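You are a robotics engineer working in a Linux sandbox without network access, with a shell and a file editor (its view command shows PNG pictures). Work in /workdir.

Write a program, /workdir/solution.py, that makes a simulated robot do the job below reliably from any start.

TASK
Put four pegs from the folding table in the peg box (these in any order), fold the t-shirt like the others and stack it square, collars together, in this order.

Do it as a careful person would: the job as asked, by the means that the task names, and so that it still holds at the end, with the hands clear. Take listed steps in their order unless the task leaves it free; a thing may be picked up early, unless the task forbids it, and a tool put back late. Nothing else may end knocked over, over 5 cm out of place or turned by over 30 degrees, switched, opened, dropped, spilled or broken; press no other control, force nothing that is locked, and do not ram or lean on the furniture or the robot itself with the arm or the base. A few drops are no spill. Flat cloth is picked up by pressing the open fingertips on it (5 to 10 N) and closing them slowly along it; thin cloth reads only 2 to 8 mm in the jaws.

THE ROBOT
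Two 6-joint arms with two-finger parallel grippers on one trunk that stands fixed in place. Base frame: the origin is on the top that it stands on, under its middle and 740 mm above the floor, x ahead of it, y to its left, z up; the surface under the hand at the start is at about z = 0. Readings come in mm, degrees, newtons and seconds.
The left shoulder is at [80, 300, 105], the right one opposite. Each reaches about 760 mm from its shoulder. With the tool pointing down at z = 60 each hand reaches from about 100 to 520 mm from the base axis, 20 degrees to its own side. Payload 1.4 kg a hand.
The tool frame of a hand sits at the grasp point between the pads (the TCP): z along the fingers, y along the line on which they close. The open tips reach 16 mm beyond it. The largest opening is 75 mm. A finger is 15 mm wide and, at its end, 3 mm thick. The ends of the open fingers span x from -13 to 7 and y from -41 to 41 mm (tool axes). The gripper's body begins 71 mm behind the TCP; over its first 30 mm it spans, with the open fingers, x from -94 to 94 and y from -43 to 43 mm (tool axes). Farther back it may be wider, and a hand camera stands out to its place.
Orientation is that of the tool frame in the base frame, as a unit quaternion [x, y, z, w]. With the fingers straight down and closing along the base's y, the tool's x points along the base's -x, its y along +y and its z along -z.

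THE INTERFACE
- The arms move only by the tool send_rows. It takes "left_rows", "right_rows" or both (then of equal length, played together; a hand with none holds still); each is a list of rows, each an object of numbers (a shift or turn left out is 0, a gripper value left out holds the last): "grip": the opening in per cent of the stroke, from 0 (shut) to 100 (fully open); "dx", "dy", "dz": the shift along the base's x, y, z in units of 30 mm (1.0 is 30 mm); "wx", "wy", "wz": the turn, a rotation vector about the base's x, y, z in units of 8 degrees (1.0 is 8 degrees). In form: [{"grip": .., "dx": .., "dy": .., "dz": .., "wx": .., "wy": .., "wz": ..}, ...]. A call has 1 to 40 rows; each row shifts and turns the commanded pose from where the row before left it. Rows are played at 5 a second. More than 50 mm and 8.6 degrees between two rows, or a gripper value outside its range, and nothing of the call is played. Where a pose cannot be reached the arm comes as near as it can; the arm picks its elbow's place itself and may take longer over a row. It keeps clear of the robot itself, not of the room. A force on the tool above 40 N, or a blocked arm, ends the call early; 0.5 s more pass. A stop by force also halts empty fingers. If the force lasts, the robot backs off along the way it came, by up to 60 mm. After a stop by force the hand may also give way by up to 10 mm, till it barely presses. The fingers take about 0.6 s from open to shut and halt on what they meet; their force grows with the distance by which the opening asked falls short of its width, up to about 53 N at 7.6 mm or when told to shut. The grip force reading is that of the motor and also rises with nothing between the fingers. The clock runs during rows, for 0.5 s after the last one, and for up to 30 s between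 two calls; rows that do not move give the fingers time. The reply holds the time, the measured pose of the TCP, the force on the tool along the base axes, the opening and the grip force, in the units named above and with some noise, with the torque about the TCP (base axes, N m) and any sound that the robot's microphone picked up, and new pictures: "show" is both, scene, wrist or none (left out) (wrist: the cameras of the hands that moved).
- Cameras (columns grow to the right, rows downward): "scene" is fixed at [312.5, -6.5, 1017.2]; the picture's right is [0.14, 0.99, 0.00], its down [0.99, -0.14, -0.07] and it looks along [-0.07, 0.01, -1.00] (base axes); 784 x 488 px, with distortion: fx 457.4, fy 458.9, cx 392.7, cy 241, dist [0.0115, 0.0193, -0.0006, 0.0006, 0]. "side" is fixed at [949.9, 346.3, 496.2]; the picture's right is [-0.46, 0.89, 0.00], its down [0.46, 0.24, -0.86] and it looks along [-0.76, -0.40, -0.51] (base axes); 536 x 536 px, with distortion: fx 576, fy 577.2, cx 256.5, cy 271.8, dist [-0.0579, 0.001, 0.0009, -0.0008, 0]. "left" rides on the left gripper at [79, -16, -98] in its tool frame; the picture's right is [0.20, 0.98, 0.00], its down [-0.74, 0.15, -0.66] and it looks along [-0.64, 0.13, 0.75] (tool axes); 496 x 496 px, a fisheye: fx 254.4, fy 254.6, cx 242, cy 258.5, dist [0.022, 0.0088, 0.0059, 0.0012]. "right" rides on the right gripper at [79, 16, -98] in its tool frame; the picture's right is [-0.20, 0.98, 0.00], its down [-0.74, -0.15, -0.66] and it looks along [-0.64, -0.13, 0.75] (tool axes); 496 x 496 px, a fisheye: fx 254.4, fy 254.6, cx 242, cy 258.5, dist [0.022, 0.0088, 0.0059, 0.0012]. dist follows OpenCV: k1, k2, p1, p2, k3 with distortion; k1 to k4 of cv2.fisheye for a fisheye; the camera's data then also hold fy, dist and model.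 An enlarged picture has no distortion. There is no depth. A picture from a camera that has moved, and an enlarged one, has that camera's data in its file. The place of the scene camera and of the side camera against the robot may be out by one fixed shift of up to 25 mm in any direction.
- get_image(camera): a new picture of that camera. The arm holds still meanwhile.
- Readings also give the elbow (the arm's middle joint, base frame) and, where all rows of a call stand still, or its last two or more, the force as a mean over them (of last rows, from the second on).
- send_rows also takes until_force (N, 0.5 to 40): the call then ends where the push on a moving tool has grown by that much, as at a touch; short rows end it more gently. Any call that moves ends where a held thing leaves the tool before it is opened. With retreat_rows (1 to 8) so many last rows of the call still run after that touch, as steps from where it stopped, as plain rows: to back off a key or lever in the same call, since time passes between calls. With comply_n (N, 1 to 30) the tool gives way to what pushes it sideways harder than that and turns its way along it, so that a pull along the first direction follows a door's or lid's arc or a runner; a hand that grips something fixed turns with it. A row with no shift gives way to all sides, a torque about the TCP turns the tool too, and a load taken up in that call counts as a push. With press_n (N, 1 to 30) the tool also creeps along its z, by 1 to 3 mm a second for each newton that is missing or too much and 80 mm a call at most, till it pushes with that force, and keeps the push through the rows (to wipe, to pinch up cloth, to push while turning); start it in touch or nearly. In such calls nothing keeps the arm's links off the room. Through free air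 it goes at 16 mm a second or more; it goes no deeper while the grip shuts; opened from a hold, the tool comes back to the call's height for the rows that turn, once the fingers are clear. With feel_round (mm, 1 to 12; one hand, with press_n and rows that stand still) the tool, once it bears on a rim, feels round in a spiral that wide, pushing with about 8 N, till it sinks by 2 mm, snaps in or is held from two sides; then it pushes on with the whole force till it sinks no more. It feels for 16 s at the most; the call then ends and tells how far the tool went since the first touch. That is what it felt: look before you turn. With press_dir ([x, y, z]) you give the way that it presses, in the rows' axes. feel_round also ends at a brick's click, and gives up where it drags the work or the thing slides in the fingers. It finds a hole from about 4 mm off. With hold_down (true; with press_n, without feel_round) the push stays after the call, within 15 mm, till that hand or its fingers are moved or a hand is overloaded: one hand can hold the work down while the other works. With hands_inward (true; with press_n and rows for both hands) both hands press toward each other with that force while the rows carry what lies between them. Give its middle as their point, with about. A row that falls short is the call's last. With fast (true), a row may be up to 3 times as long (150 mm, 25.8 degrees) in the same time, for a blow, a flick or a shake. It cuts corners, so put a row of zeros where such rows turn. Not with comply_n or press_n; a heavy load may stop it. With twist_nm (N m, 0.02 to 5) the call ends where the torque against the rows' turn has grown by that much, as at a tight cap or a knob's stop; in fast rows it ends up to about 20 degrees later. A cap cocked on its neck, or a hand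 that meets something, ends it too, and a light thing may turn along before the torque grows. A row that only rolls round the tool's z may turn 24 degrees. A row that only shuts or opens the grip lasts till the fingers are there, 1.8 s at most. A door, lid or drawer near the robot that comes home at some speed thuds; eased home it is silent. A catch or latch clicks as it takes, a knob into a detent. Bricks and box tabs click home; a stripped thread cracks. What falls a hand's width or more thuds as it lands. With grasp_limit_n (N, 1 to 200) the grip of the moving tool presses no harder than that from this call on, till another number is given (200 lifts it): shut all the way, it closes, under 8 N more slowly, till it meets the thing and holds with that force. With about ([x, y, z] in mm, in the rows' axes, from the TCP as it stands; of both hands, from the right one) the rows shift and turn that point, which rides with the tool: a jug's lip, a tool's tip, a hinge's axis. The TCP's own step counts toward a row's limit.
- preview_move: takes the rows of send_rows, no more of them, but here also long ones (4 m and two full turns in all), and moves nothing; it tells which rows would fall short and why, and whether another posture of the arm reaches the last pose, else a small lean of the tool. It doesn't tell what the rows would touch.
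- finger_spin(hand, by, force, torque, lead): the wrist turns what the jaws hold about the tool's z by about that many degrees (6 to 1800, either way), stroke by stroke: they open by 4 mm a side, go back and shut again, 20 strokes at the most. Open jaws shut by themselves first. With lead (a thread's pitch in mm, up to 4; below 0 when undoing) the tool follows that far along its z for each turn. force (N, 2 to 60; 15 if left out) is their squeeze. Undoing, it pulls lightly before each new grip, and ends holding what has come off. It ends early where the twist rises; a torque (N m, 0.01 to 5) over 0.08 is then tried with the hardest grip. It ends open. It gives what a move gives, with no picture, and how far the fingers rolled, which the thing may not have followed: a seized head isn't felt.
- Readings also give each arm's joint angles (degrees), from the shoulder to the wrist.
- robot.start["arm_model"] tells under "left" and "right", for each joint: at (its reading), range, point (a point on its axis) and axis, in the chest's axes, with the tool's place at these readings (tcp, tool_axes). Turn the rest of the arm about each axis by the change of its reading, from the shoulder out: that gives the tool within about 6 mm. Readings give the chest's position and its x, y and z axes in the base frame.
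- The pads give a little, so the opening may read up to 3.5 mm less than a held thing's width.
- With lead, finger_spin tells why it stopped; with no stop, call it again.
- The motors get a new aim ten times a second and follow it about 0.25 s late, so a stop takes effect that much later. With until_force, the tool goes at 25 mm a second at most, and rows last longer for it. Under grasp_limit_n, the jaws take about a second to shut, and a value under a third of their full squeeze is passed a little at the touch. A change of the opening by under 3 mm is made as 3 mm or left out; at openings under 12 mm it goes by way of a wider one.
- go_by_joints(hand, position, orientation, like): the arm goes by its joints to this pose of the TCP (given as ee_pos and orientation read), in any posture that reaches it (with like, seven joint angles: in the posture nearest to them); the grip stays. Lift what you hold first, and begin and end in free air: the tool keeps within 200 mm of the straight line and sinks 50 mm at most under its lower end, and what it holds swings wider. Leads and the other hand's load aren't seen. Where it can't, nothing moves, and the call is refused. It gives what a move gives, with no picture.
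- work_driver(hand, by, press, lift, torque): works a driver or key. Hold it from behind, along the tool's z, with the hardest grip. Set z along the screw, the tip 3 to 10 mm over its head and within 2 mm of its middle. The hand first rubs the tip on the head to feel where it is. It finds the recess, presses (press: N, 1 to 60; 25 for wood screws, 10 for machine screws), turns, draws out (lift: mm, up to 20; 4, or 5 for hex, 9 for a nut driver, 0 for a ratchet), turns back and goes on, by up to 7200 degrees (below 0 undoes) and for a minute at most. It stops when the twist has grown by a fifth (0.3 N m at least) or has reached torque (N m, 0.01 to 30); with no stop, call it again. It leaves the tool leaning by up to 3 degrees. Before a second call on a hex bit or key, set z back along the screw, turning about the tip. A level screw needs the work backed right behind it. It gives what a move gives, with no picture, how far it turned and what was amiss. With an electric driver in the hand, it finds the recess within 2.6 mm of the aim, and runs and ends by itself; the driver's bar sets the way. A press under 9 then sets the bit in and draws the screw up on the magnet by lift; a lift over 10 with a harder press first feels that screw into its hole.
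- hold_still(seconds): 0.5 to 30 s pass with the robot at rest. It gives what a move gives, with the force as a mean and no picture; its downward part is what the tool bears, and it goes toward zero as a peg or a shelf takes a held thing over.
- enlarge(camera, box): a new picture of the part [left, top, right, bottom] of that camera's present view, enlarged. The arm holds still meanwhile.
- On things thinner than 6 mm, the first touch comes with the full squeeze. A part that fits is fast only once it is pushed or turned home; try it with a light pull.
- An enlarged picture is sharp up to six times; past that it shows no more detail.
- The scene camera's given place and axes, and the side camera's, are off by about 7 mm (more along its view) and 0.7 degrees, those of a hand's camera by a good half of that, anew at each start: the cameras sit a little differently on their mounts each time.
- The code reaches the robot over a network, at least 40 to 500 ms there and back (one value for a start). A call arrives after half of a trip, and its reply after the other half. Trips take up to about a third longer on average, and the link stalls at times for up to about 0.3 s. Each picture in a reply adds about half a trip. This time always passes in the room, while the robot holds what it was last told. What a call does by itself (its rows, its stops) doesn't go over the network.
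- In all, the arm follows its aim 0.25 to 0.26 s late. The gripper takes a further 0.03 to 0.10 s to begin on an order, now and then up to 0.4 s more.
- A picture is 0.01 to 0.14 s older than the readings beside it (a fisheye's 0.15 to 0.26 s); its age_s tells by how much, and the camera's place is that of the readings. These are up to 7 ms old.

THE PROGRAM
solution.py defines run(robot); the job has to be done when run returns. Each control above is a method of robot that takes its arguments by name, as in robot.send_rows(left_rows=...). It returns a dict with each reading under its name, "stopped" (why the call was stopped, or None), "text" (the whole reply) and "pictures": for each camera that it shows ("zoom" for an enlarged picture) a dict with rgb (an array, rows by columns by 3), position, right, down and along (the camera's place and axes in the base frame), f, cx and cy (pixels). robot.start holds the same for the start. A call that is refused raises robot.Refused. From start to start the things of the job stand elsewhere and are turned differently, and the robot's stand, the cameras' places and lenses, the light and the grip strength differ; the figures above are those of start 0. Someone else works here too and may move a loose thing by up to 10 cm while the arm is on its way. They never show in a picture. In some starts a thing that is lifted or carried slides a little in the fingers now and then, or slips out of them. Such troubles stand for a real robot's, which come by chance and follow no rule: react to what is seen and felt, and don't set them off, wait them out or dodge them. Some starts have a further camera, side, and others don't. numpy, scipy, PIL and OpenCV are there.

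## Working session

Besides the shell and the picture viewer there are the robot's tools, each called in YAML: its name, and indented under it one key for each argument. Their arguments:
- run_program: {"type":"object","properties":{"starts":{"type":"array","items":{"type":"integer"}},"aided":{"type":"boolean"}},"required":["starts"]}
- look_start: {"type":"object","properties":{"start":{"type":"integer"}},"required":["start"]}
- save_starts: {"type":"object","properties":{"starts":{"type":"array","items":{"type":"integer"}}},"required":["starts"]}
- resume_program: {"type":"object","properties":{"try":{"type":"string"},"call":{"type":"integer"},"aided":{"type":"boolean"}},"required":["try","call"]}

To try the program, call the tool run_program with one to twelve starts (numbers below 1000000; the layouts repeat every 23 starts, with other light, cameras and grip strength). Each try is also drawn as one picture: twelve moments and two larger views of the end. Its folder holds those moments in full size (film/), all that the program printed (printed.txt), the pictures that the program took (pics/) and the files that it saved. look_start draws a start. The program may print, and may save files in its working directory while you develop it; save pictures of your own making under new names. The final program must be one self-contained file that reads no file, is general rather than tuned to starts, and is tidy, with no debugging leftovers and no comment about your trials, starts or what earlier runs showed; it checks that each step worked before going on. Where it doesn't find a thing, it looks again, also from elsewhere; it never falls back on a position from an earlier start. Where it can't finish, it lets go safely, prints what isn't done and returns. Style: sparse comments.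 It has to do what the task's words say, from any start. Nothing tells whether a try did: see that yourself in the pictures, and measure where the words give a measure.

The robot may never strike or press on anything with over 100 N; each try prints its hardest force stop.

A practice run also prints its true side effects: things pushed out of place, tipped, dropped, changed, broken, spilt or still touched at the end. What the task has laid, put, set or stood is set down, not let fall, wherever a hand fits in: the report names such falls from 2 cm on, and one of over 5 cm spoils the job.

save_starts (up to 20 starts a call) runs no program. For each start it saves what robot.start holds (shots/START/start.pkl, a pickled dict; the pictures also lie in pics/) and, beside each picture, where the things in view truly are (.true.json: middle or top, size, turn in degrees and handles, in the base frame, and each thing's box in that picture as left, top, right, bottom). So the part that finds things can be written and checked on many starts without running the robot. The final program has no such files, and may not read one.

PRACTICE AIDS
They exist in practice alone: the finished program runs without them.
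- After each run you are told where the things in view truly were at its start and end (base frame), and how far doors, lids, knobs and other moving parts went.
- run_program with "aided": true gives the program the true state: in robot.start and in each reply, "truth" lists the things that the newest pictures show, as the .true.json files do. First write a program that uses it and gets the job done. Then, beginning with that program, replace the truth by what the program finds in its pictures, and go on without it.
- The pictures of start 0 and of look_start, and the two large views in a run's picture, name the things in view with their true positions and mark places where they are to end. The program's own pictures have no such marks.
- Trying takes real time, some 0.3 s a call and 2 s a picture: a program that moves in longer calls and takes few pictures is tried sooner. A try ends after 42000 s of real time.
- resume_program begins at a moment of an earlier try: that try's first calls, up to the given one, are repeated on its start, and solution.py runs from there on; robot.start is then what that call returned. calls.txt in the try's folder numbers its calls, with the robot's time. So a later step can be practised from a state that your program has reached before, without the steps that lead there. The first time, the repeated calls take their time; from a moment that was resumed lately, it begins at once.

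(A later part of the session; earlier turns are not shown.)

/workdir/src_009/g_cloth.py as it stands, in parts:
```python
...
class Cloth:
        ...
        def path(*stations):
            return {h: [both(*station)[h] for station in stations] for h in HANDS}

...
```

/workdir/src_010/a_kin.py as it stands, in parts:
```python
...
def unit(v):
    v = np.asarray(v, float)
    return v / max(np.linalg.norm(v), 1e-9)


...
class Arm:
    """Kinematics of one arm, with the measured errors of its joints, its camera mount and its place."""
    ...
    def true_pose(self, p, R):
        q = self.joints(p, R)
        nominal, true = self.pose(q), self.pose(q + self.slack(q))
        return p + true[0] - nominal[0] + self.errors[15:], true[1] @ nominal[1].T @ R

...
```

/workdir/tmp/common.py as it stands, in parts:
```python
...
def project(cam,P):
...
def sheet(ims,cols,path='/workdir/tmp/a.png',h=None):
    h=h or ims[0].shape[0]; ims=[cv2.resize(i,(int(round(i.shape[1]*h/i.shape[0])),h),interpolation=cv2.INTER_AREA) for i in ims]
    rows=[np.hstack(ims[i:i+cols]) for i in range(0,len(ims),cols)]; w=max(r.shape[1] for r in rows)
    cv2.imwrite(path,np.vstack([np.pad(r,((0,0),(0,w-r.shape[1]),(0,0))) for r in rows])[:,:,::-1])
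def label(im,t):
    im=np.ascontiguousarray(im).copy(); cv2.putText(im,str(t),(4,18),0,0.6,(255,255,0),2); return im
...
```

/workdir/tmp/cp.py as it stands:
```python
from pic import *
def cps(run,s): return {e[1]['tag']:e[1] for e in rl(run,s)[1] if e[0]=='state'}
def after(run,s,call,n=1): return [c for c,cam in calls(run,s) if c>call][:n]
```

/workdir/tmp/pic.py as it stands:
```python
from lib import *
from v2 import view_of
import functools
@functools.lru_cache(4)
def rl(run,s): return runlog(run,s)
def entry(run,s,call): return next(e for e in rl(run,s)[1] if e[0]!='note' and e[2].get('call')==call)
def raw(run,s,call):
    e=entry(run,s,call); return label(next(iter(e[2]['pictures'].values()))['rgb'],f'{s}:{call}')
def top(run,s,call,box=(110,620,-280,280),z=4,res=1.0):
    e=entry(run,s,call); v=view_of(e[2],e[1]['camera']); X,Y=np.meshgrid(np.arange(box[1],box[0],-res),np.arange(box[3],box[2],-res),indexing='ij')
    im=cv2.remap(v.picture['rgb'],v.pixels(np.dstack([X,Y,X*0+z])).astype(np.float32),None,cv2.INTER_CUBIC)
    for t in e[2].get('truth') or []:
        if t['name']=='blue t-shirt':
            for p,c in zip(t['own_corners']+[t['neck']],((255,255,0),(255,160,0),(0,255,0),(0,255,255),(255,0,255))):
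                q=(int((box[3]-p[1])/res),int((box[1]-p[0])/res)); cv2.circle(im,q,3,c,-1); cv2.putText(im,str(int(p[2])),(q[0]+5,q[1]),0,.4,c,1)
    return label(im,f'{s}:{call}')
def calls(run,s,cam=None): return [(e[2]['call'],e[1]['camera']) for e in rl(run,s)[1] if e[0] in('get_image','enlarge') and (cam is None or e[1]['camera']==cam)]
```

run_program:
  starts: [4,8,10,11,19,22,27,31,33,34,42,45]
  aided: true

```text
start 4: the program ran to its end; ended at 266 s after 154 calls; force stops 0; side effects: none; picture: runs/011_start4/film.png
truly, at the start (base frame, mm): peg middle [287.0, -275.0, 8.0], turned 127.0 degrees; peg box inside top [248.0, 8.0, 5.0], turned 121.0 degrees; peg middle [490.0, -218.0, 8.0], turned -20.0 degrees; peg middle [422.0, 99.0, 8.0], turned -76.0 degrees; peg middle [391.0, -265.0, 8.0], turned -149.0 degrees; blue t-shirt middle [465.0, -107.0, 33.0], its own corners (two of the hem, then the upper outer ends) [[474.0, -125.0, 21.0], [479.0, -104.0, 1.0], [405.0, -90.0, 1.0], [569.0, -79.0, 7.0]], the middle of its top edge [467.0, -44.0, 1.0], 20% lying open; peg box middle [248.0, 8.0, 20.0], turned 121.0 degrees; folded yellow t-shirt middle [681.0, -121.0, 31.0], turned -20.0 degrees; folded red t-shirt middle [689.0, -115.0, 10.0], turned -23.0 degrees
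truly, at the end (base frame, mm): peg middle [226.0, -9.0, 13.0], turned -61.0 degrees; peg box inside top [248.0, 9.0, 5.0], turned 121.0 degrees; peg middle [271.0, 21.0, 13.0], turned -63.0 degrees; peg middle [249.0, 9.0, 13.0], turned -61.0 degrees; peg middle [245.0, 9.0, 29.0], turned -31.0 degrees; blue t-shirt middle [263.0, -100.0, 19.0], its own corners (two of the hem, then the upper outer ends) [[217.0, -64.0, 10.0], [309.0, -97.0, 59.0], [406.0, -129.0, 1.0], [297.0, -45.0, 25.0]], the middle of its top edge [365.0, -49.0, 22.0], 29% lying open; peg box middle [248.0, 9.0, 20.0], turned 121.0 degrees; folded red t-shirt middle [709.0, -134.0, 10.0], turned -37.0 degrees

start 8: the program ran to its end; ended at 284 s after 174 calls; force stops 0; side effects: none; picture: runs/011_start8/film.png
truly, at the start (base frame, mm): peg middle [180.0, -117.0, 8.0], turned -127.0 degrees; peg box inside top [182.0, 40.0, 5.0], turned 23.0 degrees; peg middle [229.0, 241.0, 8.0], turned -106.0 degrees; peg middle [304.0, -251.0, 8.0], turned -21.0 degrees; peg middle [537.0, -281.0, 8.0], turned -81.0 degrees; blue t-shirt middle [489.0, -122.0, 32.0], its own corners (two of the hem, then the upper outer ends) [[498.0, -139.0, 21.0], [502.0, -118.0, 1.0], [427.0, -108.0, 1.0], [591.0, -90.0, 7.0]], the middle of its top edge [487.0, -60.0, 1.0], 19% lying open; peg box middle [182.0, 40.0, 20.0], turned 23.0 degrees; folded yellow t-shirt middle [710.0, -77.0, 31.0], turned -30.0 degrees; folded red t-shirt middle [717.0, -73.0, 10.0], turned -33.0 degrees
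truly, at the end (base frame, mm): peg middle [188.0, 23.0, 13.0], turned -159.0 degrees; peg box inside top [178.0, 41.0, 5.0], turned 23.0 degrees; peg middle [165.0, 60.0, 13.0], turned -155.0 degrees; peg middle [174.0, 38.0, 13.0], turned 22.0 degrees; peg middle [176.0, 44.0, 29.0], turned -129.0 degrees; blue t-shirt middle [285.0, -49.0, 21.0], its own corners (two of the hem, then the upper outer ends) [[242.0, -11.0, 32.0], [327.0, -80.0, 40.0], [372.0, -94.0, 9.0], [402.0, -32.0, 44.0]], the middle of its top edge [386.0, -29.0, 33.0], 23% lying open; peg box middle [178.0, 41.0, 20.0], turned 23.0 degrees

start 10: the program ran to its end; ended at 304 s after 170 calls; force stops 0; side effects: none; picture: runs/011_start10/film.png
truly, at the start (base frame, mm): peg middle [106.0, 19.0, 8.0], turned 172.0 degrees; peg box inside top [266.0, 156.0, 5.0], turned 75.0 degrees; peg middle [524.0, -296.0, 8.0], turned -22.0 degrees; peg middle [170.0, -230.0, 8.0], turned 175.0 degrees; peg middle [276.0, -232.0, 8.0], turned -116.0 degrees; blue t-shirt middle [452.0, -53.0, 32.0], its own corners (two of the hem, then the upper outer ends) [[454.0, -72.0, 21.0], [467.0, -55.0, 1.0], [403.0, -14.0, 1.0], [559.0, -66.0, 7.0]], the middle of its top edge [477.0, 5.0, 1.0], 20% lying open; peg box middle [266.0, 156.0, 20.0], turned 75.0 degrees; folded yellow t-shirt middle [706.0, -101.0, 31.0], turned -12.0 degrees; folded red t-shirt middle [719.0, -93.0, 10.0], turned -15.0 degrees
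truly, at the end (base frame, mm): peg middle [289.0, 153.0, 13.0], turned -106.0 degrees; peg box inside top [262.0, 156.0, 5.0], turned 74.0 degrees; peg middle [230.0, 173.0, 13.0], turned -106.0 degrees; peg middle [263.0, 163.0, 13.0], turned -106.0 degrees; peg middle [261.0, 166.0, 29.0], turned 103.0 degrees; blue t-shirt middle [266.0, 16.0, 18.0], its own corners (two of the hem, then the upper outer ends) [[209.0, 17.0, 19.0], [336.0, 20.0, 41.0], [390.0, 34.0, 2.0], [308.0, 107.0, 2.0]], the middle of its top edge [342.0, 81.0, 32.0], 27% lying open; peg box middle [262.0, 156.0, 20.0], turned 74.0 degrees

start 11: the program ran to its end; ended at 277 s after 143 calls; force stops 0; side effects: none; picture: runs/011_start11/film.png
truly, at the start (base frame, mm): peg middle [513.0, -254.0, 8.0], turned 125.0 degrees; peg box inside top [275.0, -20.0, 5.0], turned 93.0 degrees; peg middle [390.0, 167.0, 8.0], turned -151.0 degrees; peg middle [142.0, 140.0, 8.0], turned -156.0 degrees; peg middle [181.0, -95.0, 8.0], turned -81.0 degrees; blue t-shirt middle [458.0, -80.0, 32.0], its own corners (two of the hem, then the upper outer ends) [[472.0, -94.0, 21.0], [470.0, -72.0, 1.0], [395.0, -84.0, 1.0], [547.0, -20.0, 7.0]], the middle of its top edge [439.0, -21.0, 1.0], 19% lying open; peg box middle [275.0, -20.0, 20.0], turned 93.0 degrees; folded yellow t-shirt middle [691.0, -65.0, 31.0], turned -14.0 degrees; folded red t-shirt middle [702.0, -57.0, 10.0], turned -17.0 degrees
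truly, at the end (base frame, mm): peg middle [233.0, -20.0, 13.0], turned -86.0 degrees; peg box inside top [270.0, -20.0, 5.0], turned 94.0 degrees; peg middle [304.0, -16.0, 13.0], turned -82.0 degrees; peg middle [269.0, -23.0, 13.0], turned 94.0 degrees; peg middle [269.0, -19.0, 29.0], turned 119.0 degrees; blue t-shirt middle [364.0, 58.0, 25.0], its own corners (two of the hem, then the upper outer ends) [[306.0, 105.0, 26.0], [343.0, 81.0, 3.0], [515.0, -21.0, 9.0], [393.0, 36.0, 1.0]], the middle of its top edge [424.0, 31.0, 2.0], 24% lying open; peg box middle [270.0, -20.0, 20.0], turned 94.0 degrees

start 19: the program ran to its end; ended at 323 s after 272 calls; force stops 0; side effects: tee pile was pushed out of place; picture: runs/011_start19/film.png
truly, at the start (base frame, mm): peg middle [143.0, -108.0, 8.0], turned 178.0 degrees; peg box inside top [147.0, 118.0, 5.0], turned -162.0 degrees; peg middle [314.0, -187.0, 8.0], turned 67.0 degrees; peg middle [453.0, 156.0, 8.0], turned -123.0 degrees; peg middle [116.0, -190.0, 8.0], turned -109.0 degrees; blue t-shirt middle [460.0, -86.0, 32.0], its own corners (two of the hem, then the upper outer ends) [[474.0, -100.0, 21.0], [472.0, -79.0, 1.0], [397.0, -88.0, 1.0], [550.0, -29.0, 7.0]], the middle of its top edge [443.0, -26.0, 1.0], 20% lying open; peg box middle [147.0, 118.0, 20.0], turned -162.0 degrees; folded yellow t-shirt middle [720.0, -133.0, 31.0], turned 11.0 degrees; folded red t-shirt middle [719.0, -119.0, 10.0], turned 9.0 degrees
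truly, at the end (base frame, mm): peg middle [162.0, 90.0, 13.0], turned -157.0 degrees; peg box inside top [146.0, 118.0, 5.0], turned -160.0 degrees; peg middle [136.0, 152.0, 13.0], turned -163.0 degrees; peg middle [145.0, 117.0, 13.0], turned -161.0 degrees; peg middle [158.0, 117.0, 29.0], turned 66.0 degrees; blue t-shirt middle [244.0, -23.0, 22.0], its own corners (two of the hem, then the upper outer ends) [[318.0, -10.0, 20.0], [331.0, 1.0, 2.0], [159.0, 28.0, 1.0], [277.0, 83.0, 2.0]], the middle of its top edge [201.0, 27.0, 5.0], 25% lying open; peg box middle [146.0, 118.0, 20.0], turned -160.0 degrees

start 22: the program ran to its end; ended at 265 s after 155 calls; force stops 0; side effects: tee pile was pushed out of place; picture: runs/011_start22/film.png
truly, at the start (base frame, mm): peg middle [191.0, -172.0, 8.0], turned -173.0 degrees; peg box inside top [352.0, 116.0, 5.0], turned 68.0 degrees; peg middle [428.0, -258.0, 8.0], turned 67.0 degrees; peg middle [146.0, -58.0, 8.0], turned -62.0 degrees; peg middle [240.0, -12.0, 8.0], turned 116.0 degrees; blue t-shirt middle [447.0, -51.0, 32.0], its own corners (two of the hem, then the upper outer ends) [[461.0, -65.0, 21.0], [459.0, -44.0, 1.0], [384.0, -55.0, 1.0], [536.0, 8.0, 7.0]], the middle of its top edge [428.0, 8.0, 1.0], 19% lying open; peg box middle [352.0, 116.0, 20.0], turned 68.0 degrees; folded yellow t-shirt middle [681.0, -71.0, 31.0], turned 29.0 degrees; folded red t-shirt middle [686.0, -59.0, 10.0], turned 26.0 degrees
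truly, at the end (base frame, mm): peg middle [330.0, 126.0, 13.0], turned 67.0 degrees; peg box inside top [355.0, 112.0, 5.0], turned 68.0 degrees; peg middle [386.0, 101.0, 13.0], turned -116.0 degrees; peg middle [355.0, 118.0, 13.0], turned -116.0 degrees; peg middle [355.0, 116.0, 29.0], turned 95.0 degrees; blue t-shirt middle [359.0, -24.0, 24.0], its own corners (two of the hem, then the upper outer ends) [[288.0, -23.0, 10.0], [300.0, 26.0, 1.0], [509.0, -34.0, 1.0], [425.0, -3.0, 3.0]], the middle of its top edge [456.0, -10.0, 2.0], 22% lying open; peg box middle [355.0, 112.0, 20.0], turned 68.0 degrees; folded red t-shirt middle [664.0, 12.0, 10.0], turned 6.0 degrees; folded yellow t-shirt middle [679.0, -3.0, 31.0], turned -11.0 degrees

start 27: the program ran to its end; ended at 330 s after 161 calls; force stops 0; side effects: none; picture: runs/011_start27/film.png
truly, at the start (base frame, mm): peg middle [287.0, -275.0, 8.0], turned 127.0 degrees; peg box inside top [248.0, 8.0, 5.0], turned 121.0 degrees; peg middle [490.0, -218.0, 8.0], turned -20.0 degrees; peg middle [422.0, 99.0, 8.0], turned -76.0 degrees; peg middle [391.0, -265.0, 8.0], turned -149.0 degrees; blue t-shirt middle [465.0, -107.0, 33.0], its own corners (two of the hem, then the upper outer ends) [[474.0, -125.0, 21.0], [479.0, -104.0, 1.0], [405.0, -90.0, 1.0], [569.0, -79.0, 7.0]], the middle of its top edge [467.0, -44.0, 1.0], 20% lying open; peg box middle [248.0, 8.0, 20.0], turned 121.0 degrees; folded yellow t-shirt middle [681.0, -121.0, 31.0], turned -20.0 degrees; folded red t-shirt middle [689.0, -115.0, 10.0], turned -23.0 degrees
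truly, at the end (base frame, mm): peg middle [233.0, 1.0, 13.0], turned -59.0 degrees; peg box inside top [250.0, 13.0, 5.0], turned 122.0 degrees; peg middle [268.0, 22.0, 13.0], turned -60.0 degrees; peg middle [250.0, 18.0, 13.0], turned -59.0 degrees; peg middle [246.0, 12.0, 29.0], turned -31.0 degrees; blue t-shirt middle [250.0, -109.0, 21.0], its own corners (two of the hem, then the upper outer ends) [[189.0, -94.0, 19.0], [312.0, -131.0, 39.0], [342.0, -145.0, 5.0], [317.0, -119.0, 77.0]], the middle of its top edge [345.0, -79.0, 32.0], 23% lying open; peg box middle [250.0, 13.0, 20.0], turned 122.0 degrees; folded red t-shirt middle [706.0, -135.0, 10.0], turned -44.0 degrees

start 31: the program ran to its end; ended at 296 s after 171 calls; force stops 0; side effects: none; picture: runs/011_start31/film.png
truly, at the start (base frame, mm): peg middle [180.0, -117.0, 8.0], turned -127.0 degrees; peg box inside top [182.0, 40.0, 5.0], turned 23.0 degrees; peg middle [229.0, 241.0, 8.0], turned -106.0 degrees; peg middle [304.0, -251.0, 8.0], turned -21.0 degrees; peg middle [537.0, -281.0, 8.0], turned -81.0 degrees; blue t-shirt middle [489.0, -122.0, 32.0], its own corners (two of the hem, then the upper outer ends) [[498.0, -139.0, 21.0], [502.0, -118.0, 1.0], [427.0, -108.0, 1.0], [591.0, -90.0, 7.0]], the middle of its top edge [487.0, -60.0, 1.0], 19% lying open; peg box middle [182.0, 40.0, 20.0], turned 23.0 degrees; folded yellow t-shirt middle [710.0, -77.0, 31.0], turned -30.0 degrees; folded red t-shirt middle [717.0, -73.0, 10.0], turned -33.0 degrees
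truly, at the end (base frame, mm): peg middle [167.0, 63.0, 13.0], turned -155.0 degrees; peg box inside top [175.0, 40.0, 5.0], turned 26.0 degrees; peg middle [185.0, 13.0, 13.0], turned -155.0 degrees; peg middle [176.0, 36.0, 13.0], turned 26.0 degrees; peg middle [181.0, 42.0, 29.0], turned -126.0 degrees; blue t-shirt middle [284.0, -47.0, 23.0], its own corners (two of the hem, then the upper outer ends) [[230.0, -16.0, 26.0], [324.0, -83.0, 37.0], [362.0, -81.0, 1.0], [349.0, -96.0, 57.0]], the middle of its top edge [397.0, -37.0, 34.0], 20% lying open; peg box middle [175.0, 40.0, 20.0], turned 26.0 degrees

start 33: the program ran to its end; ended at 292 s after 170 calls; force stops 0; side effects: none; picture: runs/011_start33/film.png
truly, at the start (base frame, mm): peg middle [106.0, 19.0, 8.0], turned 172.0 degrees; peg box inside top [266.0, 156.0, 5.0], turned 75.0 degrees; peg middle [524.0, -296.0, 8.0], turned -22.0 degrees; peg middle [170.0, -230.0, 8.0], turned 175.0 degrees; peg middle [276.0, -232.0, 8.0], turned -116.0 degrees; blue t-shirt middle [452.0, -53.0, 32.0], its own corners (two of the hem, then the upper outer ends) [[454.0, -72.0, 21.0], [467.0, -55.0, 1.0], [403.0, -14.0, 1.0], [559.0, -66.0, 7.0]], the middle of its top edge [477.0, 5.0, 1.0], 20% lying open; peg box middle [266.0, 156.0, 20.0], turned 75.0 degrees; folded yellow t-shirt middle [706.0, -101.0, 31.0], turned -12.0 degrees; folded red t-shirt middle [719.0, -93.0, 10.0], turned -15.0 degrees
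truly, at the end (base frame, mm): peg middle [290.0, 154.0, 13.0], turned -105.0 degrees; peg box inside top [265.0, 155.0, 5.0], turned 74.0 degrees; peg middle [237.0, 166.0, 13.0], turned -106.0 degrees; peg middle [265.0, 158.0, 13.0], turned -106.0 degrees; peg middle [264.0, 157.0, 29.0], turned 101.0 degrees; blue t-shirt middle [267.0, 11.0, 17.0], its own corners (two of the hem, then the upper outer ends) [[214.0, 27.0, 14.0], [333.0, 24.0, 41.0], [392.0, 35.0, 1.0], [309.0, 99.0, 17.0]], the middle of its top edge [342.0, 72.0, 24.0], 29% lying open; peg box middle [265.0, 155.0, 20.0], turned 74.0 degrees

start 34: the program ran to its end; ended at 273 s after 148 calls; force stops 0; side effects: none; picture: runs/011_start34/film.png
truly, at the start (base frame, mm): peg middle [513.0, -254.0, 8.0], turned 125.0 degrees; peg box inside top [275.0, -20.0, 5.0], turned 93.0 degrees; peg middle [390.0, 167.0, 8.0], turned -151.0 degrees; peg middle [142.0, 140.0, 8.0], turned -156.0 degrees; peg middle [181.0, -95.0, 8.0], turned -81.0 degrees; blue t-shirt middle [458.0, -80.0, 32.0], its own corners (two of the hem, then the upper outer ends) [[472.0, -94.0, 21.0], [470.0, -72.0, 1.0], [395.0, -84.0, 1.0], [547.0, -20.0, 7.0]], the middle of its top edge [439.0, -21.0, 1.0], 19% lying open; peg box middle [275.0, -20.0, 20.0], turned 93.0 degrees; folded yellow t-shirt middle [691.0, -65.0, 31.0], turned -14.0 degrees; folded red t-shirt middle [702.0, -57.0, 10.0], turned -17.0 degrees
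truly, at the end (base frame, mm): peg middle [235.0, -25.0, 13.0], turned -85.0 degrees; peg box inside top [271.0, -22.0, 5.0], turned 95.0 degrees; peg middle [295.0, -21.0, 13.0], turned -82.0 degrees; peg middle [269.0, -28.0, 13.0], turned 97.0 degrees; peg middle [270.0, -23.0, 29.0], turned 122.0 degrees; blue t-shirt middle [358.0, 22.0, 22.0], its own corners (two of the hem, then the upper outer ends) [[432.0, -2.0, 20.0], [444.0, -1.0, 1.0], [222.0, 89.0, 1.0], [450.0, 99.0, 3.0]], the middle of its top edge [363.0, 82.0, 8.0], 27% lying open; peg box middle [271.0, -22.0, 20.0], turned 95.0 degrees

start 42: the program ran to its end; ended at 241 s after 230 calls; force stops 0; side effects: none; picture: runs/011_start42/film.png
truly, at the start (base frame, mm): peg middle [143.0, -108.0, 8.0], turned 178.0 degrees; peg box inside top [147.0, 118.0, 5.0], turned -162.0 degrees; peg middle [314.0, -187.0, 8.0], turned 67.0 degrees; peg middle [453.0, 156.0, 8.0], turned -123.0 degrees; peg middle [116.0, -190.0, 8.0], turned -109.0 degrees; blue t-shirt middle [460.0, -86.0, 32.0], its own corners (two of the hem, then the upper outer ends) [[474.0, -100.0, 21.0], [472.0, -79.0, 1.0], [397.0, -88.0, 1.0], [550.0, -29.0, 7.0]], the middle of its top edge [443.0, -26.0, 1.0], 20% lying open; peg box middle [147.0, 118.0, 20.0], turned -162.0 degrees; folded yellow t-shirt middle [720.0, -133.0, 31.0], turned 11.0 degrees; folded red t-shirt middle [719.0, -119.0, 10.0], turned 9.0 degrees
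truly, at the end (base frame, mm): peg middle [162.0, 90.0, 13.0], turned -156.0 degrees; peg box inside top [144.0, 117.0, 5.0], turned -162.0 degrees; peg middle [136.0, 145.0, 13.0], turned -162.0 degrees; peg middle [149.0, 121.0, 13.0], turned -163.0 degrees; peg middle [151.0, 123.0, 29.0], turned 45.0 degrees; blue t-shirt middle [252.0, -30.0, 25.0], its own corners (two of the hem, then the upper outer ends) [[182.0, -13.0, 20.0], [307.0, -70.0, 46.0], [326.0, -78.0, 12.0], [327.0, -61.0, 69.0]], the middle of its top edge [355.0, -21.0, 39.0], 22% lying open; peg box middle [144.0, 117.0, 20.0], turned -162.0 degrees

start 45: the program ran to its end; ended at 337 s after 196 calls; force stops 0; side effects: tee pile was pushed out of place; tee pile was pushed out of place; picture: runs/011_start45/film.png
truly, at the start (base frame, mm): peg middle [191.0, -172.0, 8.0], turned -173.0 degrees; peg box inside top [352.0, 116.0, 5.0], turned 68.0 degrees; peg middle [428.0, -258.0, 8.0], turned 67.0 degrees; peg middle [146.0, -58.0, 8.0], turned -62.0 degrees; peg middle [240.0, -12.0, 8.0], turned 116.0 degrees; blue t-shirt middle [447.0, -51.0, 32.0], its own corners (two of the hem, then the upper outer ends) [[461.0, -65.0, 21.0], [459.0, -44.0, 1.0], [384.0, -55.0, 1.0], [536.0, 8.0, 7.0]], the middle of its top edge [428.0, 8.0, 1.0], 19% lying open; peg box middle [352.0, 116.0, 20.0], turned 68.0 degrees; folded yellow t-shirt middle [681.0, -71.0, 31.0], turned 29.0 degrees; folded red t-shirt middle [686.0, -59.0, 10.0], turned 26.0 degrees
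truly, at the end (base frame, mm): peg middle [350.0, 121.0, 13.0], turned 69.0 degrees; peg box inside top [366.0, 109.0, 5.0], turned 68.0 degrees; peg middle [397.0, 104.0, 13.0], turned -108.0 degrees; peg middle [372.0, 106.0, 13.0], turned -112.0 degrees; peg middle [370.0, 112.0, 29.0], turned 97.0 degrees; blue t-shirt middle [226.0, -36.0, 22.0], its own corners (two of the hem, then the upper outer ends) [[285.0, -8.0, 19.0], [297.0, 2.0, 1.0], [163.0, -8.0, 3.0], [281.0, 26.0, 6.0]], the middle of its top edge [185.0, 21.0, 3.0], 24% lying open; peg box middle [366.0, 109.0, 20.0], turned 68.0 degrees; folded yellow t-shirt middle [658.0, 23.0, 10.0], turned 17.0 degrees
```

```bash
cd /workdir; for s in 4 27 8 31 10 33 11 34 19 42 22 45; do echo "== $s"; grep -E '^(RESULT|lag|refused|Trace|TRUTH (out|back)|END)' runs/011_start$s/log.txt | sed -E "s/'(left|right)': //g; s/\[0.0, 0.0, (-?[0-9.]+), 0.0, 0.0, 0.0\]/\1/g; s/\.[0-9]+//g; s/folded //g; s/'//g" | cut -c1-100 | grep -v TRUTH | tr '\n' '|' | sed 's/RESULT //g; s/, /,/g'| cut -c1-640; echo; done
```

```text
== 4
lag {-3,-2} {[4,17,2],[-4,-11,0]}|lag {[0,0,-1],[-0,-0,1]}|out [12,0,2] [[709,-136],-125]|lag {-8,-1} {[13,17,11],[-6,-16,0]}|lag {[2,-2,2],[-0,-0,1]}|out [7,0,1] [[717,-142],-129]|END 925|

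== 27
lag {-1,-3} {[-0,2,-5],[-1,-8,5]}|lag {[-0,0,-2],[1,-2,2]}|out [12,0,2] [[707,-133],-127]|lag {-4,-0} {[12,25,-1],[-8,-18,3]}|lag {[-0,0,-2],[-0,-2,2]}|out [7,0,1] [[715,-141],-128]|lag {-5,-1} {[29,51,10],[-13,-35,2]}|lag {[1,-1,-1],[1,-4,2]}|out [20,0,2] [[720,-144],-135]|END 1026|

== 8
lag {-2,-2} {[18,21,3],[-7,-19,2]}|lag {[5,3,-2],[-2,-2,-2]}|out [12,0,1] [[717,-92],-125]|lag {-8,-3} {[23,37,11],[-18,-30,4]}|lag {[-1,-0,1],[-1,-2,-3]}|out [20,0,1] [[728,-101],-129]|lag {-8,-4} {[4,8,11],[-5,-4,6]}|lag {[0,0,0],[0,0,0]} time: 255|out [10,1,1] [[746,-111],-126]|END 841|

== 31
lag {-8,-0} {[23,28,14],[-12,-28,-1]}|lag {[4,-1,1],[-0,-2,-0]}|out [20,0,2] [[703,-86],-125]|lag {-7,-4} {[13,23,6],[-13,-14,5]}|lag {[1,-1,0],[-5,4,-2]}|out [12,0,1] [[714,-99],-129]|lag {-8,-6} {[25,37,15],[-14,-27,6]}|lag {[2,-2,1],[-3,-1,-1]}|out [20,0,1] [[712,-92],-119]|END 935|

== 10
lag {-2,5} {[2,9,2],[1,-8,-7]}|lag {[1,-1,-1],[3,-2,-6]}|out [7,0,1] [[732,-96],-117]|lag {-5,-3} {[23,40,10],[-14,-32,-2]}|lag {[-0,-1,-0],[-0,3,2]}|out [20,0,2] [[746,-100],-128]|out [12,0,1] [[746,-101],-128]|END 998|

== 33
lag {-3,-1} {[2,10,1],[-0,-7,3]}|lag {[0,-0,-2],[-1,-2,-5]}|out [7,0,1] [[720,-100],-119]|lag {-4,-1} {[24,39,9],[-13,-35,3]}|lag {[0,0,-2],[-0,-0,2]}|out [20,0,2] [[733,-110],-131]|out [12,0,1] [[734,-110],-131]|END 970|

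== 11
lag {-3,-3} {[-0,1,2],[-2,-2,-1]}|lag {[0,0,0],[0,0,0]} time: 228|out [10,1,1] [[714,-38],-113]|lag {-8,-1} {[7,9,14],[-7,-13,-4]}|lag {[4,-1,2],[-0,-0,2]}|out [12,0,2] [[732,-56],-122]|END 839|

== 34
lag {-3,-2} {[0,4,-1],[-0,-3,1]}|lag {[0,0,0],[0,0,0]} time: 227|out [10,1,1] [[715,-47],-118]|lag {-6,-2} {[11,24,10],[-7,-23,3]}|lag {[-3,0,0],[0,-3,2]}|out [12,0,2] [[723,-56],-120]|END 856|

== 19
lag {-3,-0} {[-0,2,1],[-1,-6,-8]}|lag {[-0,-0,-1],[-2,-3,-5]}|out [12,0,2] [[736,-119],-104]|lag {-3,-1} {[5,7,4],[0,-9,1]}|lag {[-0,-0,-0],[-1,-2,-2]}|out [7,0,1] [[754,-125],-113]|lag {-1,-5} {[21,45,5],[-0,-33,7]}|lag {[-1,0,-3],[0,-2,3]}|out [20,0,2] [[780,-119],-121]|END 999|

== 42
lag {-2,-2} {[0,6,2],[2,-4,7]}|lag {[0,-0,-3],[-0,0,0]}|out [7,0,1] [[731,-93],-115]|END 804|

== 22
lag {3,-1} {[-3,18,3],[13,-28,2]}|lag {[-2,0,-2],[-0,-3,-4]}|out [12,0,2] [[655,9],-97]|lag {-2,0} {[3,17,-3],[-0,-19,1]}|lag {[3,19,2],[9,-22,8]}|back [12,0,2] [[710,-61],-61] [[685,-73],-59]|lag {-1,-3} {[-1,13,4],[8,-20,3]}|lag {[-1,2,-2],[1,-3,-2]}|out [7,0,1] [[678,-3],-100]|END 880|

== 45
lag {-5,-4} {[-6,22,-3],[12,-29,4]}|lag {[-4,5,1],[18,-11,9]}|out [12,0,2] [[518,40],-45]|lag {-5,-2} {[-17,14,6],[19,-17,0]}|lag {[-6,13,-1],[12,-16,12]}|back [12,0,2] [[701,-79],-60] [[685,-75],-60]|lag {-5,-4} {[1,14,2],[8,-21,1]}|lag {[1,-2,1],[4,-1,0]}|out [7,0,1] [[547,41],-67]|lag {-7,-0} {[-4,10,6],[4,-11,2]}|lag {[-2,7,-0],[2,4,10]}|back [7,0,1] [[667,-86],-46] [[685,-75],-60]|lag {1,-2} {[1,-0,10],[2,-3,-2]}|lag {[1,-0,0],[-3,1,-4]}|out [20,0,2] [[623,23],-77]|lag {-2,-4} {[-1,25,8],[5,-28,1]}|lag {[6,-4,9],[-3,2,-0]}|back [20,0,2] [[644,20],-72] [[685,-75],-60]|END 975|
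```

```bash
cd /workdir && grep -n -i 'press\|drag' src/exp7.py src/exp6.py | cut -c1-260 | head; for s in $(ls runs | grep '^009' | sed 's/009_start//'); do grep -H -E '^(drag|pull|dragged|TRUTH|pile|press)' runs/009_start$s/log.txt | cut -c6-230 | grep -v 'pile \[' | head -8; done | head -50
```

```text
src/exp6.py:32:        rig.move({hand:rig.here(hand,None,d)},speed=60,rest=1); rig.move({hand:rig.here(hand,130)}); truths(rig,('press',d))
009_start1/log.txt:TRUTH open 152 [['blue t-shi', [344.0, -3.0, 7.0], None, None], ['folded yel', [358.0, 371.0, 31.0], [189.0, 229.0, 21.0], 69.0], ['folded red', [352.0, 378.0, 10.0], [189.0, 229.0, 21.0], 66.0]]
009_start1/log.txt:TRUTH strip 216 [['blue t-shi', [343.0, 13.0, 9.0], None, None]]
009_start1/log.txt:TRUTH packet 226 [['blue t-shi', [247.0, 8.0, 15.0], None, None], ['folded yel', [358.0, 371.0, 31.0], [189.0, 229.0, 21.0], 69.0], ['folded red', [352.0, 378.0, 10.0], [189.0, 229.0, 21.0], 66.0]]
009_start1/log.txt:pile at [371.5, 355.8] 186.49 249.21 200.75 [[367.3, 373.4], -19.63]
009_start1/log.txt:TRUTH slid 234 [['blue t-shi', [247.0, 8.0, 15.0], None, None], ['folded yel', [358.0, 371.0, 31.0], [189.0, 229.0, 21.0], 69.0], ['folded red', [352.0, 378.0, 10.0], [189.0, 229.0, 21.0], 66.0]]
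009_start1/log.txt:TRUTH stacked 243 [['blue t-shi', [368.0, 335.0, 41.0], None, None], ['folded yel', [390.0, 423.0, 31.0], [189.0, 229.0, 21.0], 62.0], ['folded red', [358.0, 390.0, 10.0], [189.0, 229.0, 21.0], 58.0]]
009_start1/log.txt:pile at [365.5, 357.1] 62.57 296.76 250.7 [[371.5, 355.8], 6.49]
009_start1/log.txt:pile at [373.5, 354.2] 60.91 276.54 248.38 [[371.5, 355.8], 6.49]
009_start11/log.txt:TRUTH open 223 [['blue t-shi', [372.0, -6.0, 4.0], None, None], ['folded yel', [691.0, -65.0, 31.0], [189.0, 229.0, 21.0], -14.0], ['folded red', [702.0, -57.0, 10.0], [189.0, 229.0, 21.0], -17.0]]
009_start11/log.txt:TRUTH slid 639 [['blue t-shi', [370.0, -32.0, 6.0], None, None], ['folded yel', [691.0, -65.0, 31.0], [189.0, 229.0, 21.0], -14.0], ['folded red', [702.0, -57.0, 10.0], [189.0, 229.0, 21.0], -17.0]]
009_start12/log.txt:TRUTH open 210 [['blue t-shi', [363.0, -22.0, 5.0], None, None], ['folded yel', [460.0, 422.0, 31.0], [189.0, 229.0, 21.0], 92.0], ['folded red', [448.0, 428.0, 10.0], [189.0, 229.0, 21.0], 90.0]]
009_start12/log.txt:TRUTH open 751 [['blue t-shi', [361.0, -39.0, 7.0], None, None], ['folded yel', [460.0, 422.0, 31.0], [189.0, 229.0, 21.0], 92.0], ['folded red', [448.0, 428.0, 10.0], [189.0, 229.0, 21.0], 90.0]]
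009_start18/log.txt:TRUTH open 184 [['blue t-shi', [360.0, -1.0, 4.0], None, None]]
009_start18/log.txt:TRUTH strip 208 [['blue t-shi', [359.0, -4.0, 9.0], None, None], ['folded yel', [314.0, 374.0, 31.0], [189.0, 229.0, 21.0], 92.0], ['folded red', [302.0, 381.0, 10.0], [189.0, 229.0, 21.0], 90.0]]
009_start18/log.txt:TRUTH open 320 [['blue t-shi', [345.0, 20.0, 7.0], None, None]]
009_start19/log.txt:TRUTH open 199 [['blue t-shi', [378.0, -38.0, 6.0], None, None], ['folded yel', [720.0, -133.0, 31.0], [189.0, 229.0, 21.0], 11.0], ['folded red', [719.0, -119.0, 10.0], [189.0, 229.0, 21.0], 9.0]]
009_start19/log.txt:TRUTH open 332 [['blue t-shi', [369.0, -24.0, 4.0], None, None], ['folded yel', [720.0, -133.0, 31.0], [189.0, 229.0, 21.0], 11.0], ['folded red', [719.0, -119.0, 10.0], [189.0, 229.0, 21.0], 9.0]]
009_start19/log.txt:TRUTH slid 396 [['blue t-shi', [367.0, -49.0, 6.0], None, None], ['folded yel', [720.0, -133.0, 31.0], [189.0, 229.0, 21.0], 11.0], ['folded red', [719.0, -119.0, 10.0], [189.0, 229.0, 21.0], 9.0]]
009_start2/log.txt:TRUTH open 236 [['blue t-shi', [362.0, -22.0, 7.0], None, None], ['folded yel', [491.0, 451.0, 31.0], [189.0, 229.0, 21.0], 87.0], ['folded red', [482.0, 463.0, 10.0], [189.0, 229.0, 21.0], 84.0]]
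009_start2/log.txt:TRUTH open 291 [['blue t-shi', [363.0, -14.0, 4.0], None, None], ['folded yel', [491.0, 451.0, 31.0], [189.0, 229.0, 21.0], 87.0], ['folded red', [482.0, 463.0, 10.0], [189.0, 229.0, 21.0], 84.0]]
009_start4/log.txt:TRUTH open 184 [['blue t-shi', [370.0, -36.0, 5.0], None, None], ['folded yel', [681.0, -121.0, 31.0], [189.0, 229.0, 21.0], -20.0], ['folded red', [689.0, -115.0, 10.0], [189.0, 229.0, 21.0], -23.0]]
009_start4/log.txt:TRUTH open 251 [['blue t-shi', [370.0, -36.0, 5.0], None, None], ['folded yel', [681.0, -121.0, 31.0], [189.0, 229.0, 21.0], -20.0], ['folded red', [689.0, -115.0, 10.0], [189.0, 229.0, 21.0], -23.0]]
009_start4/log.txt:pile at [707.0, -90.0] 57.42 218.26 187.89 [[560.0, -40.0], -50]
009_start4/log.txt:pile at [714.0, -90.3] 59.35 219.23 189.03 [[560.0, -40.0], -50]
009_start4/log.txt:pile at [719.0, -90.9] 57.81 219.34 188.7 [[560.0, -40.0], -50]
009_start4/log.txt:pile at [722.4, -94.3] 59.41 219.11 187.99 [[560.0, -40.0], -50]
009_start4/log.txt:pile at [724.0, -96.3] 61.62 218.12 187.01 [[560.0, -40.0], -50]
009_start4/log.txt:pile at [724.0, -101.0] 61.3 220.28 188.96 [[560.0, -40.0], -50]
009_start5/log.txt:TRUTH open 206 [['blue t-shi', [345.0, -9.0, 5.0], None, None]]
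009_start5/log.txt:TRUTH open 303 [['blue t-shi', [364.0, -10.0, 4.0], None, None]]
009_start7/log.txt:TRUTH open 172 [['blue t-shi', [366.0, -27.0, 4.0], None, None], ['folded yel', [416.0, 447.0, 31.0], [189.0, 229.0, 21.0], 90.0], ['folded red', [405.0, 455.0, 10.0], [189.0, 229.0, 21.0], 88.0]]
009_start7/log.txt:TRUTH open 266 [['blue t-shi', [359.0, 7.0, 6.0], None, None]]
009_start7/log.txt:TRUTH strip 323 [['blue t-shi', [360.0, 39.0, 8.0], None, None]]
009_start7/log.txt:TRUTH packet 333 [['blue t-shi', [279.0, 16.0, 16.0], None, None]]
009_start7/log.txt:pile at [422.5, 444.5] 190.34 230.01 189.77 [[423.0, 442.4], 9.73]
009_start7/log.txt:TRUTH stacked 347 [['blue t-shi', [341.0, 371.0, 36.0], None, None], ['folded yel', [416.0, 447.0, 31.0], [189.0, 229.0, 21.0], 90.0], ['folded red', [405.0, 455.0, 10.0], [189.0, 229.0, 21.0], 88.0]]
009_start7/log.txt:pile at [329.1, 374.2] 58.96 354.62 232.27 [[422.5, 444.5], 10.34]
009_start8/log.txt:TRUTH open 180 [['blue t-shi', [376.0, -43.0, 4.0], None, None], ['folded yel', [710.0, -77.0, 31.0], [189.0, 229.0, 21.0], -30.0], ['folded red', [717.0, -73.0, 10.0], [189.0, 229.0, 21.0], -33.0]]
009_start8/log.txt:TRUTH open 251 [['blue t-shi', [376.0, -43.0, 4.0], None, None], ['folded yel', [710.0, -77.0, 31.0], [189.0, 229.0, 21.0], -30.0], ['folded red', [717.0, -73.0, 10.0], [189.0, 229.0, 21.0], -33.0]]
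009_start8/log.txt:pile at [721.7, -90.8] 54.83 218.79 189.36 [[560.0, -40.0], -50]
009_start8/log.txt:pile at [726.0, -94.9] 56.01 219.17 186.4 [[560.0, -40.0], -50]
009_start8/log.txt:pile at [729.6, -101.5] 58.2 220.35 190.2 [[560.0, -40.0], -50]
009_start8/log.txt:pile at [730.7, -109.9] 59.78 220.81 187.28 [[560.0, -40.0], -50]
009_start8/log.txt:pile at [726.9, -110.7] 66.54 219.78 191.14 [[560.0, -40.0], -50]
009_start8/log.txt:pile at [738.3, -109.0] 66.17 221.99 187.88 [[560.0, -40.0], -50]
```

```bash
cd /workdir && python3 - <<'E'
import sys; sys.path.insert(0,'/workdir/tmp')
from cp import *
ims=[]
for s in (4,8,10,11,31,45):
    L=rl('011',s)[1]; i=[k for k,e in enumerate(L) if e[0]=='note' and e[1][0]=='squeeze'][0]
    e=[e for e in L[i:] if e[0]=='get_image'][0]; im=next(iter(e[2]['pictures'].values()))['rgb']
    ims.append(label(im,s))
sheet(ims,3,h=536)
E
```

```text
(no output)
```

View /workdir/tmp/a.png

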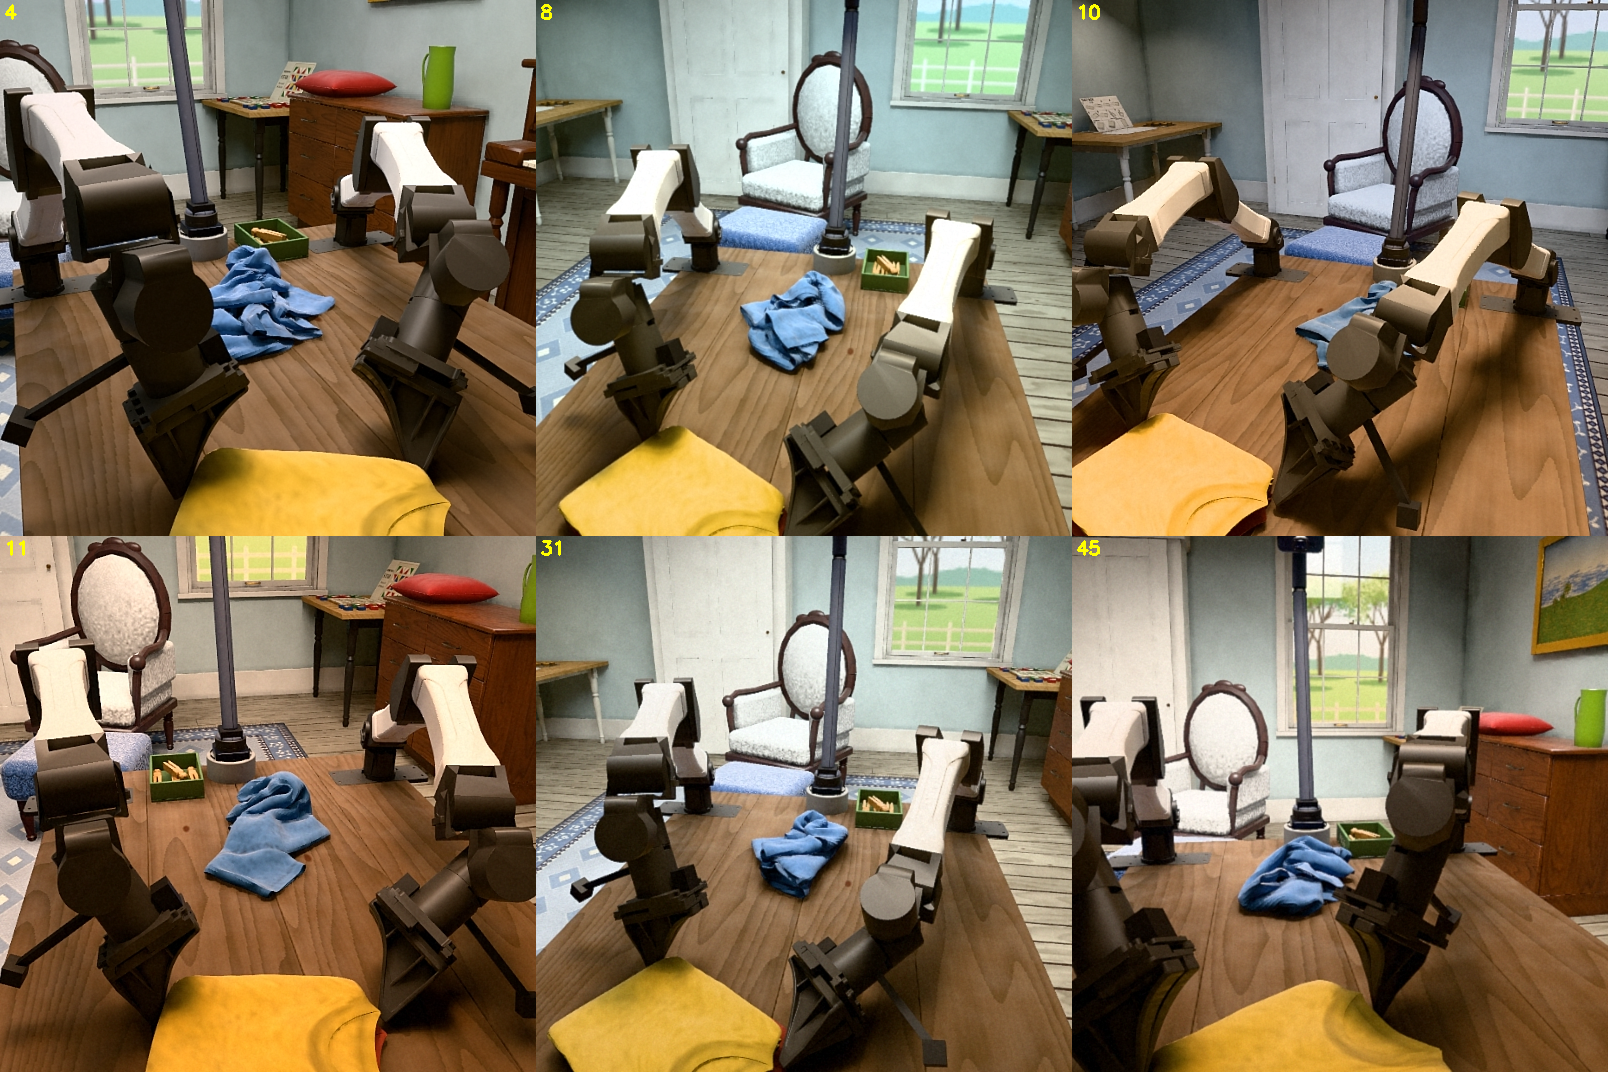

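```bash
cd /workdir && python3 - <<'E'
import sys; sys.path.insert(0,'/workdir/tmp')
from cp import *
ims=[]
for s,h in ((11,'left'),(11,'right'),(4,'left')):
    L=rl('011',s)[1]; i=[k for k,e in enumerate(L) if e[0]=='note' and e[1][0]=='squeeze'][0]
    e=[e for e in L[i:] if e[0]=='get_image'][0]; r=e[2]; pic_=next(iter(r['pictures'].values()))
    a=Arm(h); a.errors=r['errors'][h]; p,R=a.true_pose(*r['reading'][h])
    K=3; im=cv2.resize(pic_['rgb'],None,fx=K,fy=K,interpolation=cv2.INTER_CUBIC); im=np.clip(255*(im/255.)**.6,0,255).astype(np.uint8)
    P=lambda q: tuple((project(pic_,p+R@np.array(q,float))*K+1).astype(int).tolist())
    for z in (16,0,-20,-40,-60,-71,-101):
        cv2.line(im,P((-100,0,z)),P((20,0,z)),(0,255,0),1)
    for x in range(-100,21,20): cv2.line(im,P((x,0,16)),P((x,0,-101)),(255,0,0) if x==0 else (0,255,255),1)
    c=P((-30,0,-50)); im=np.pad(im,((300,300),(300,300),(0,0)))
    ims.append(im[c[1]:c[1]+600,c[0]:c[0]+600]); print(np.round(R.T@unit(np.array(pic_['position'])-p),2))
sheet(ims,3,h=560)
E
```

```text
[-0.01  1.    0.  ]
[-0.24 -0.86 -0.45]
[-0.24  0.97  0.1 ]
```

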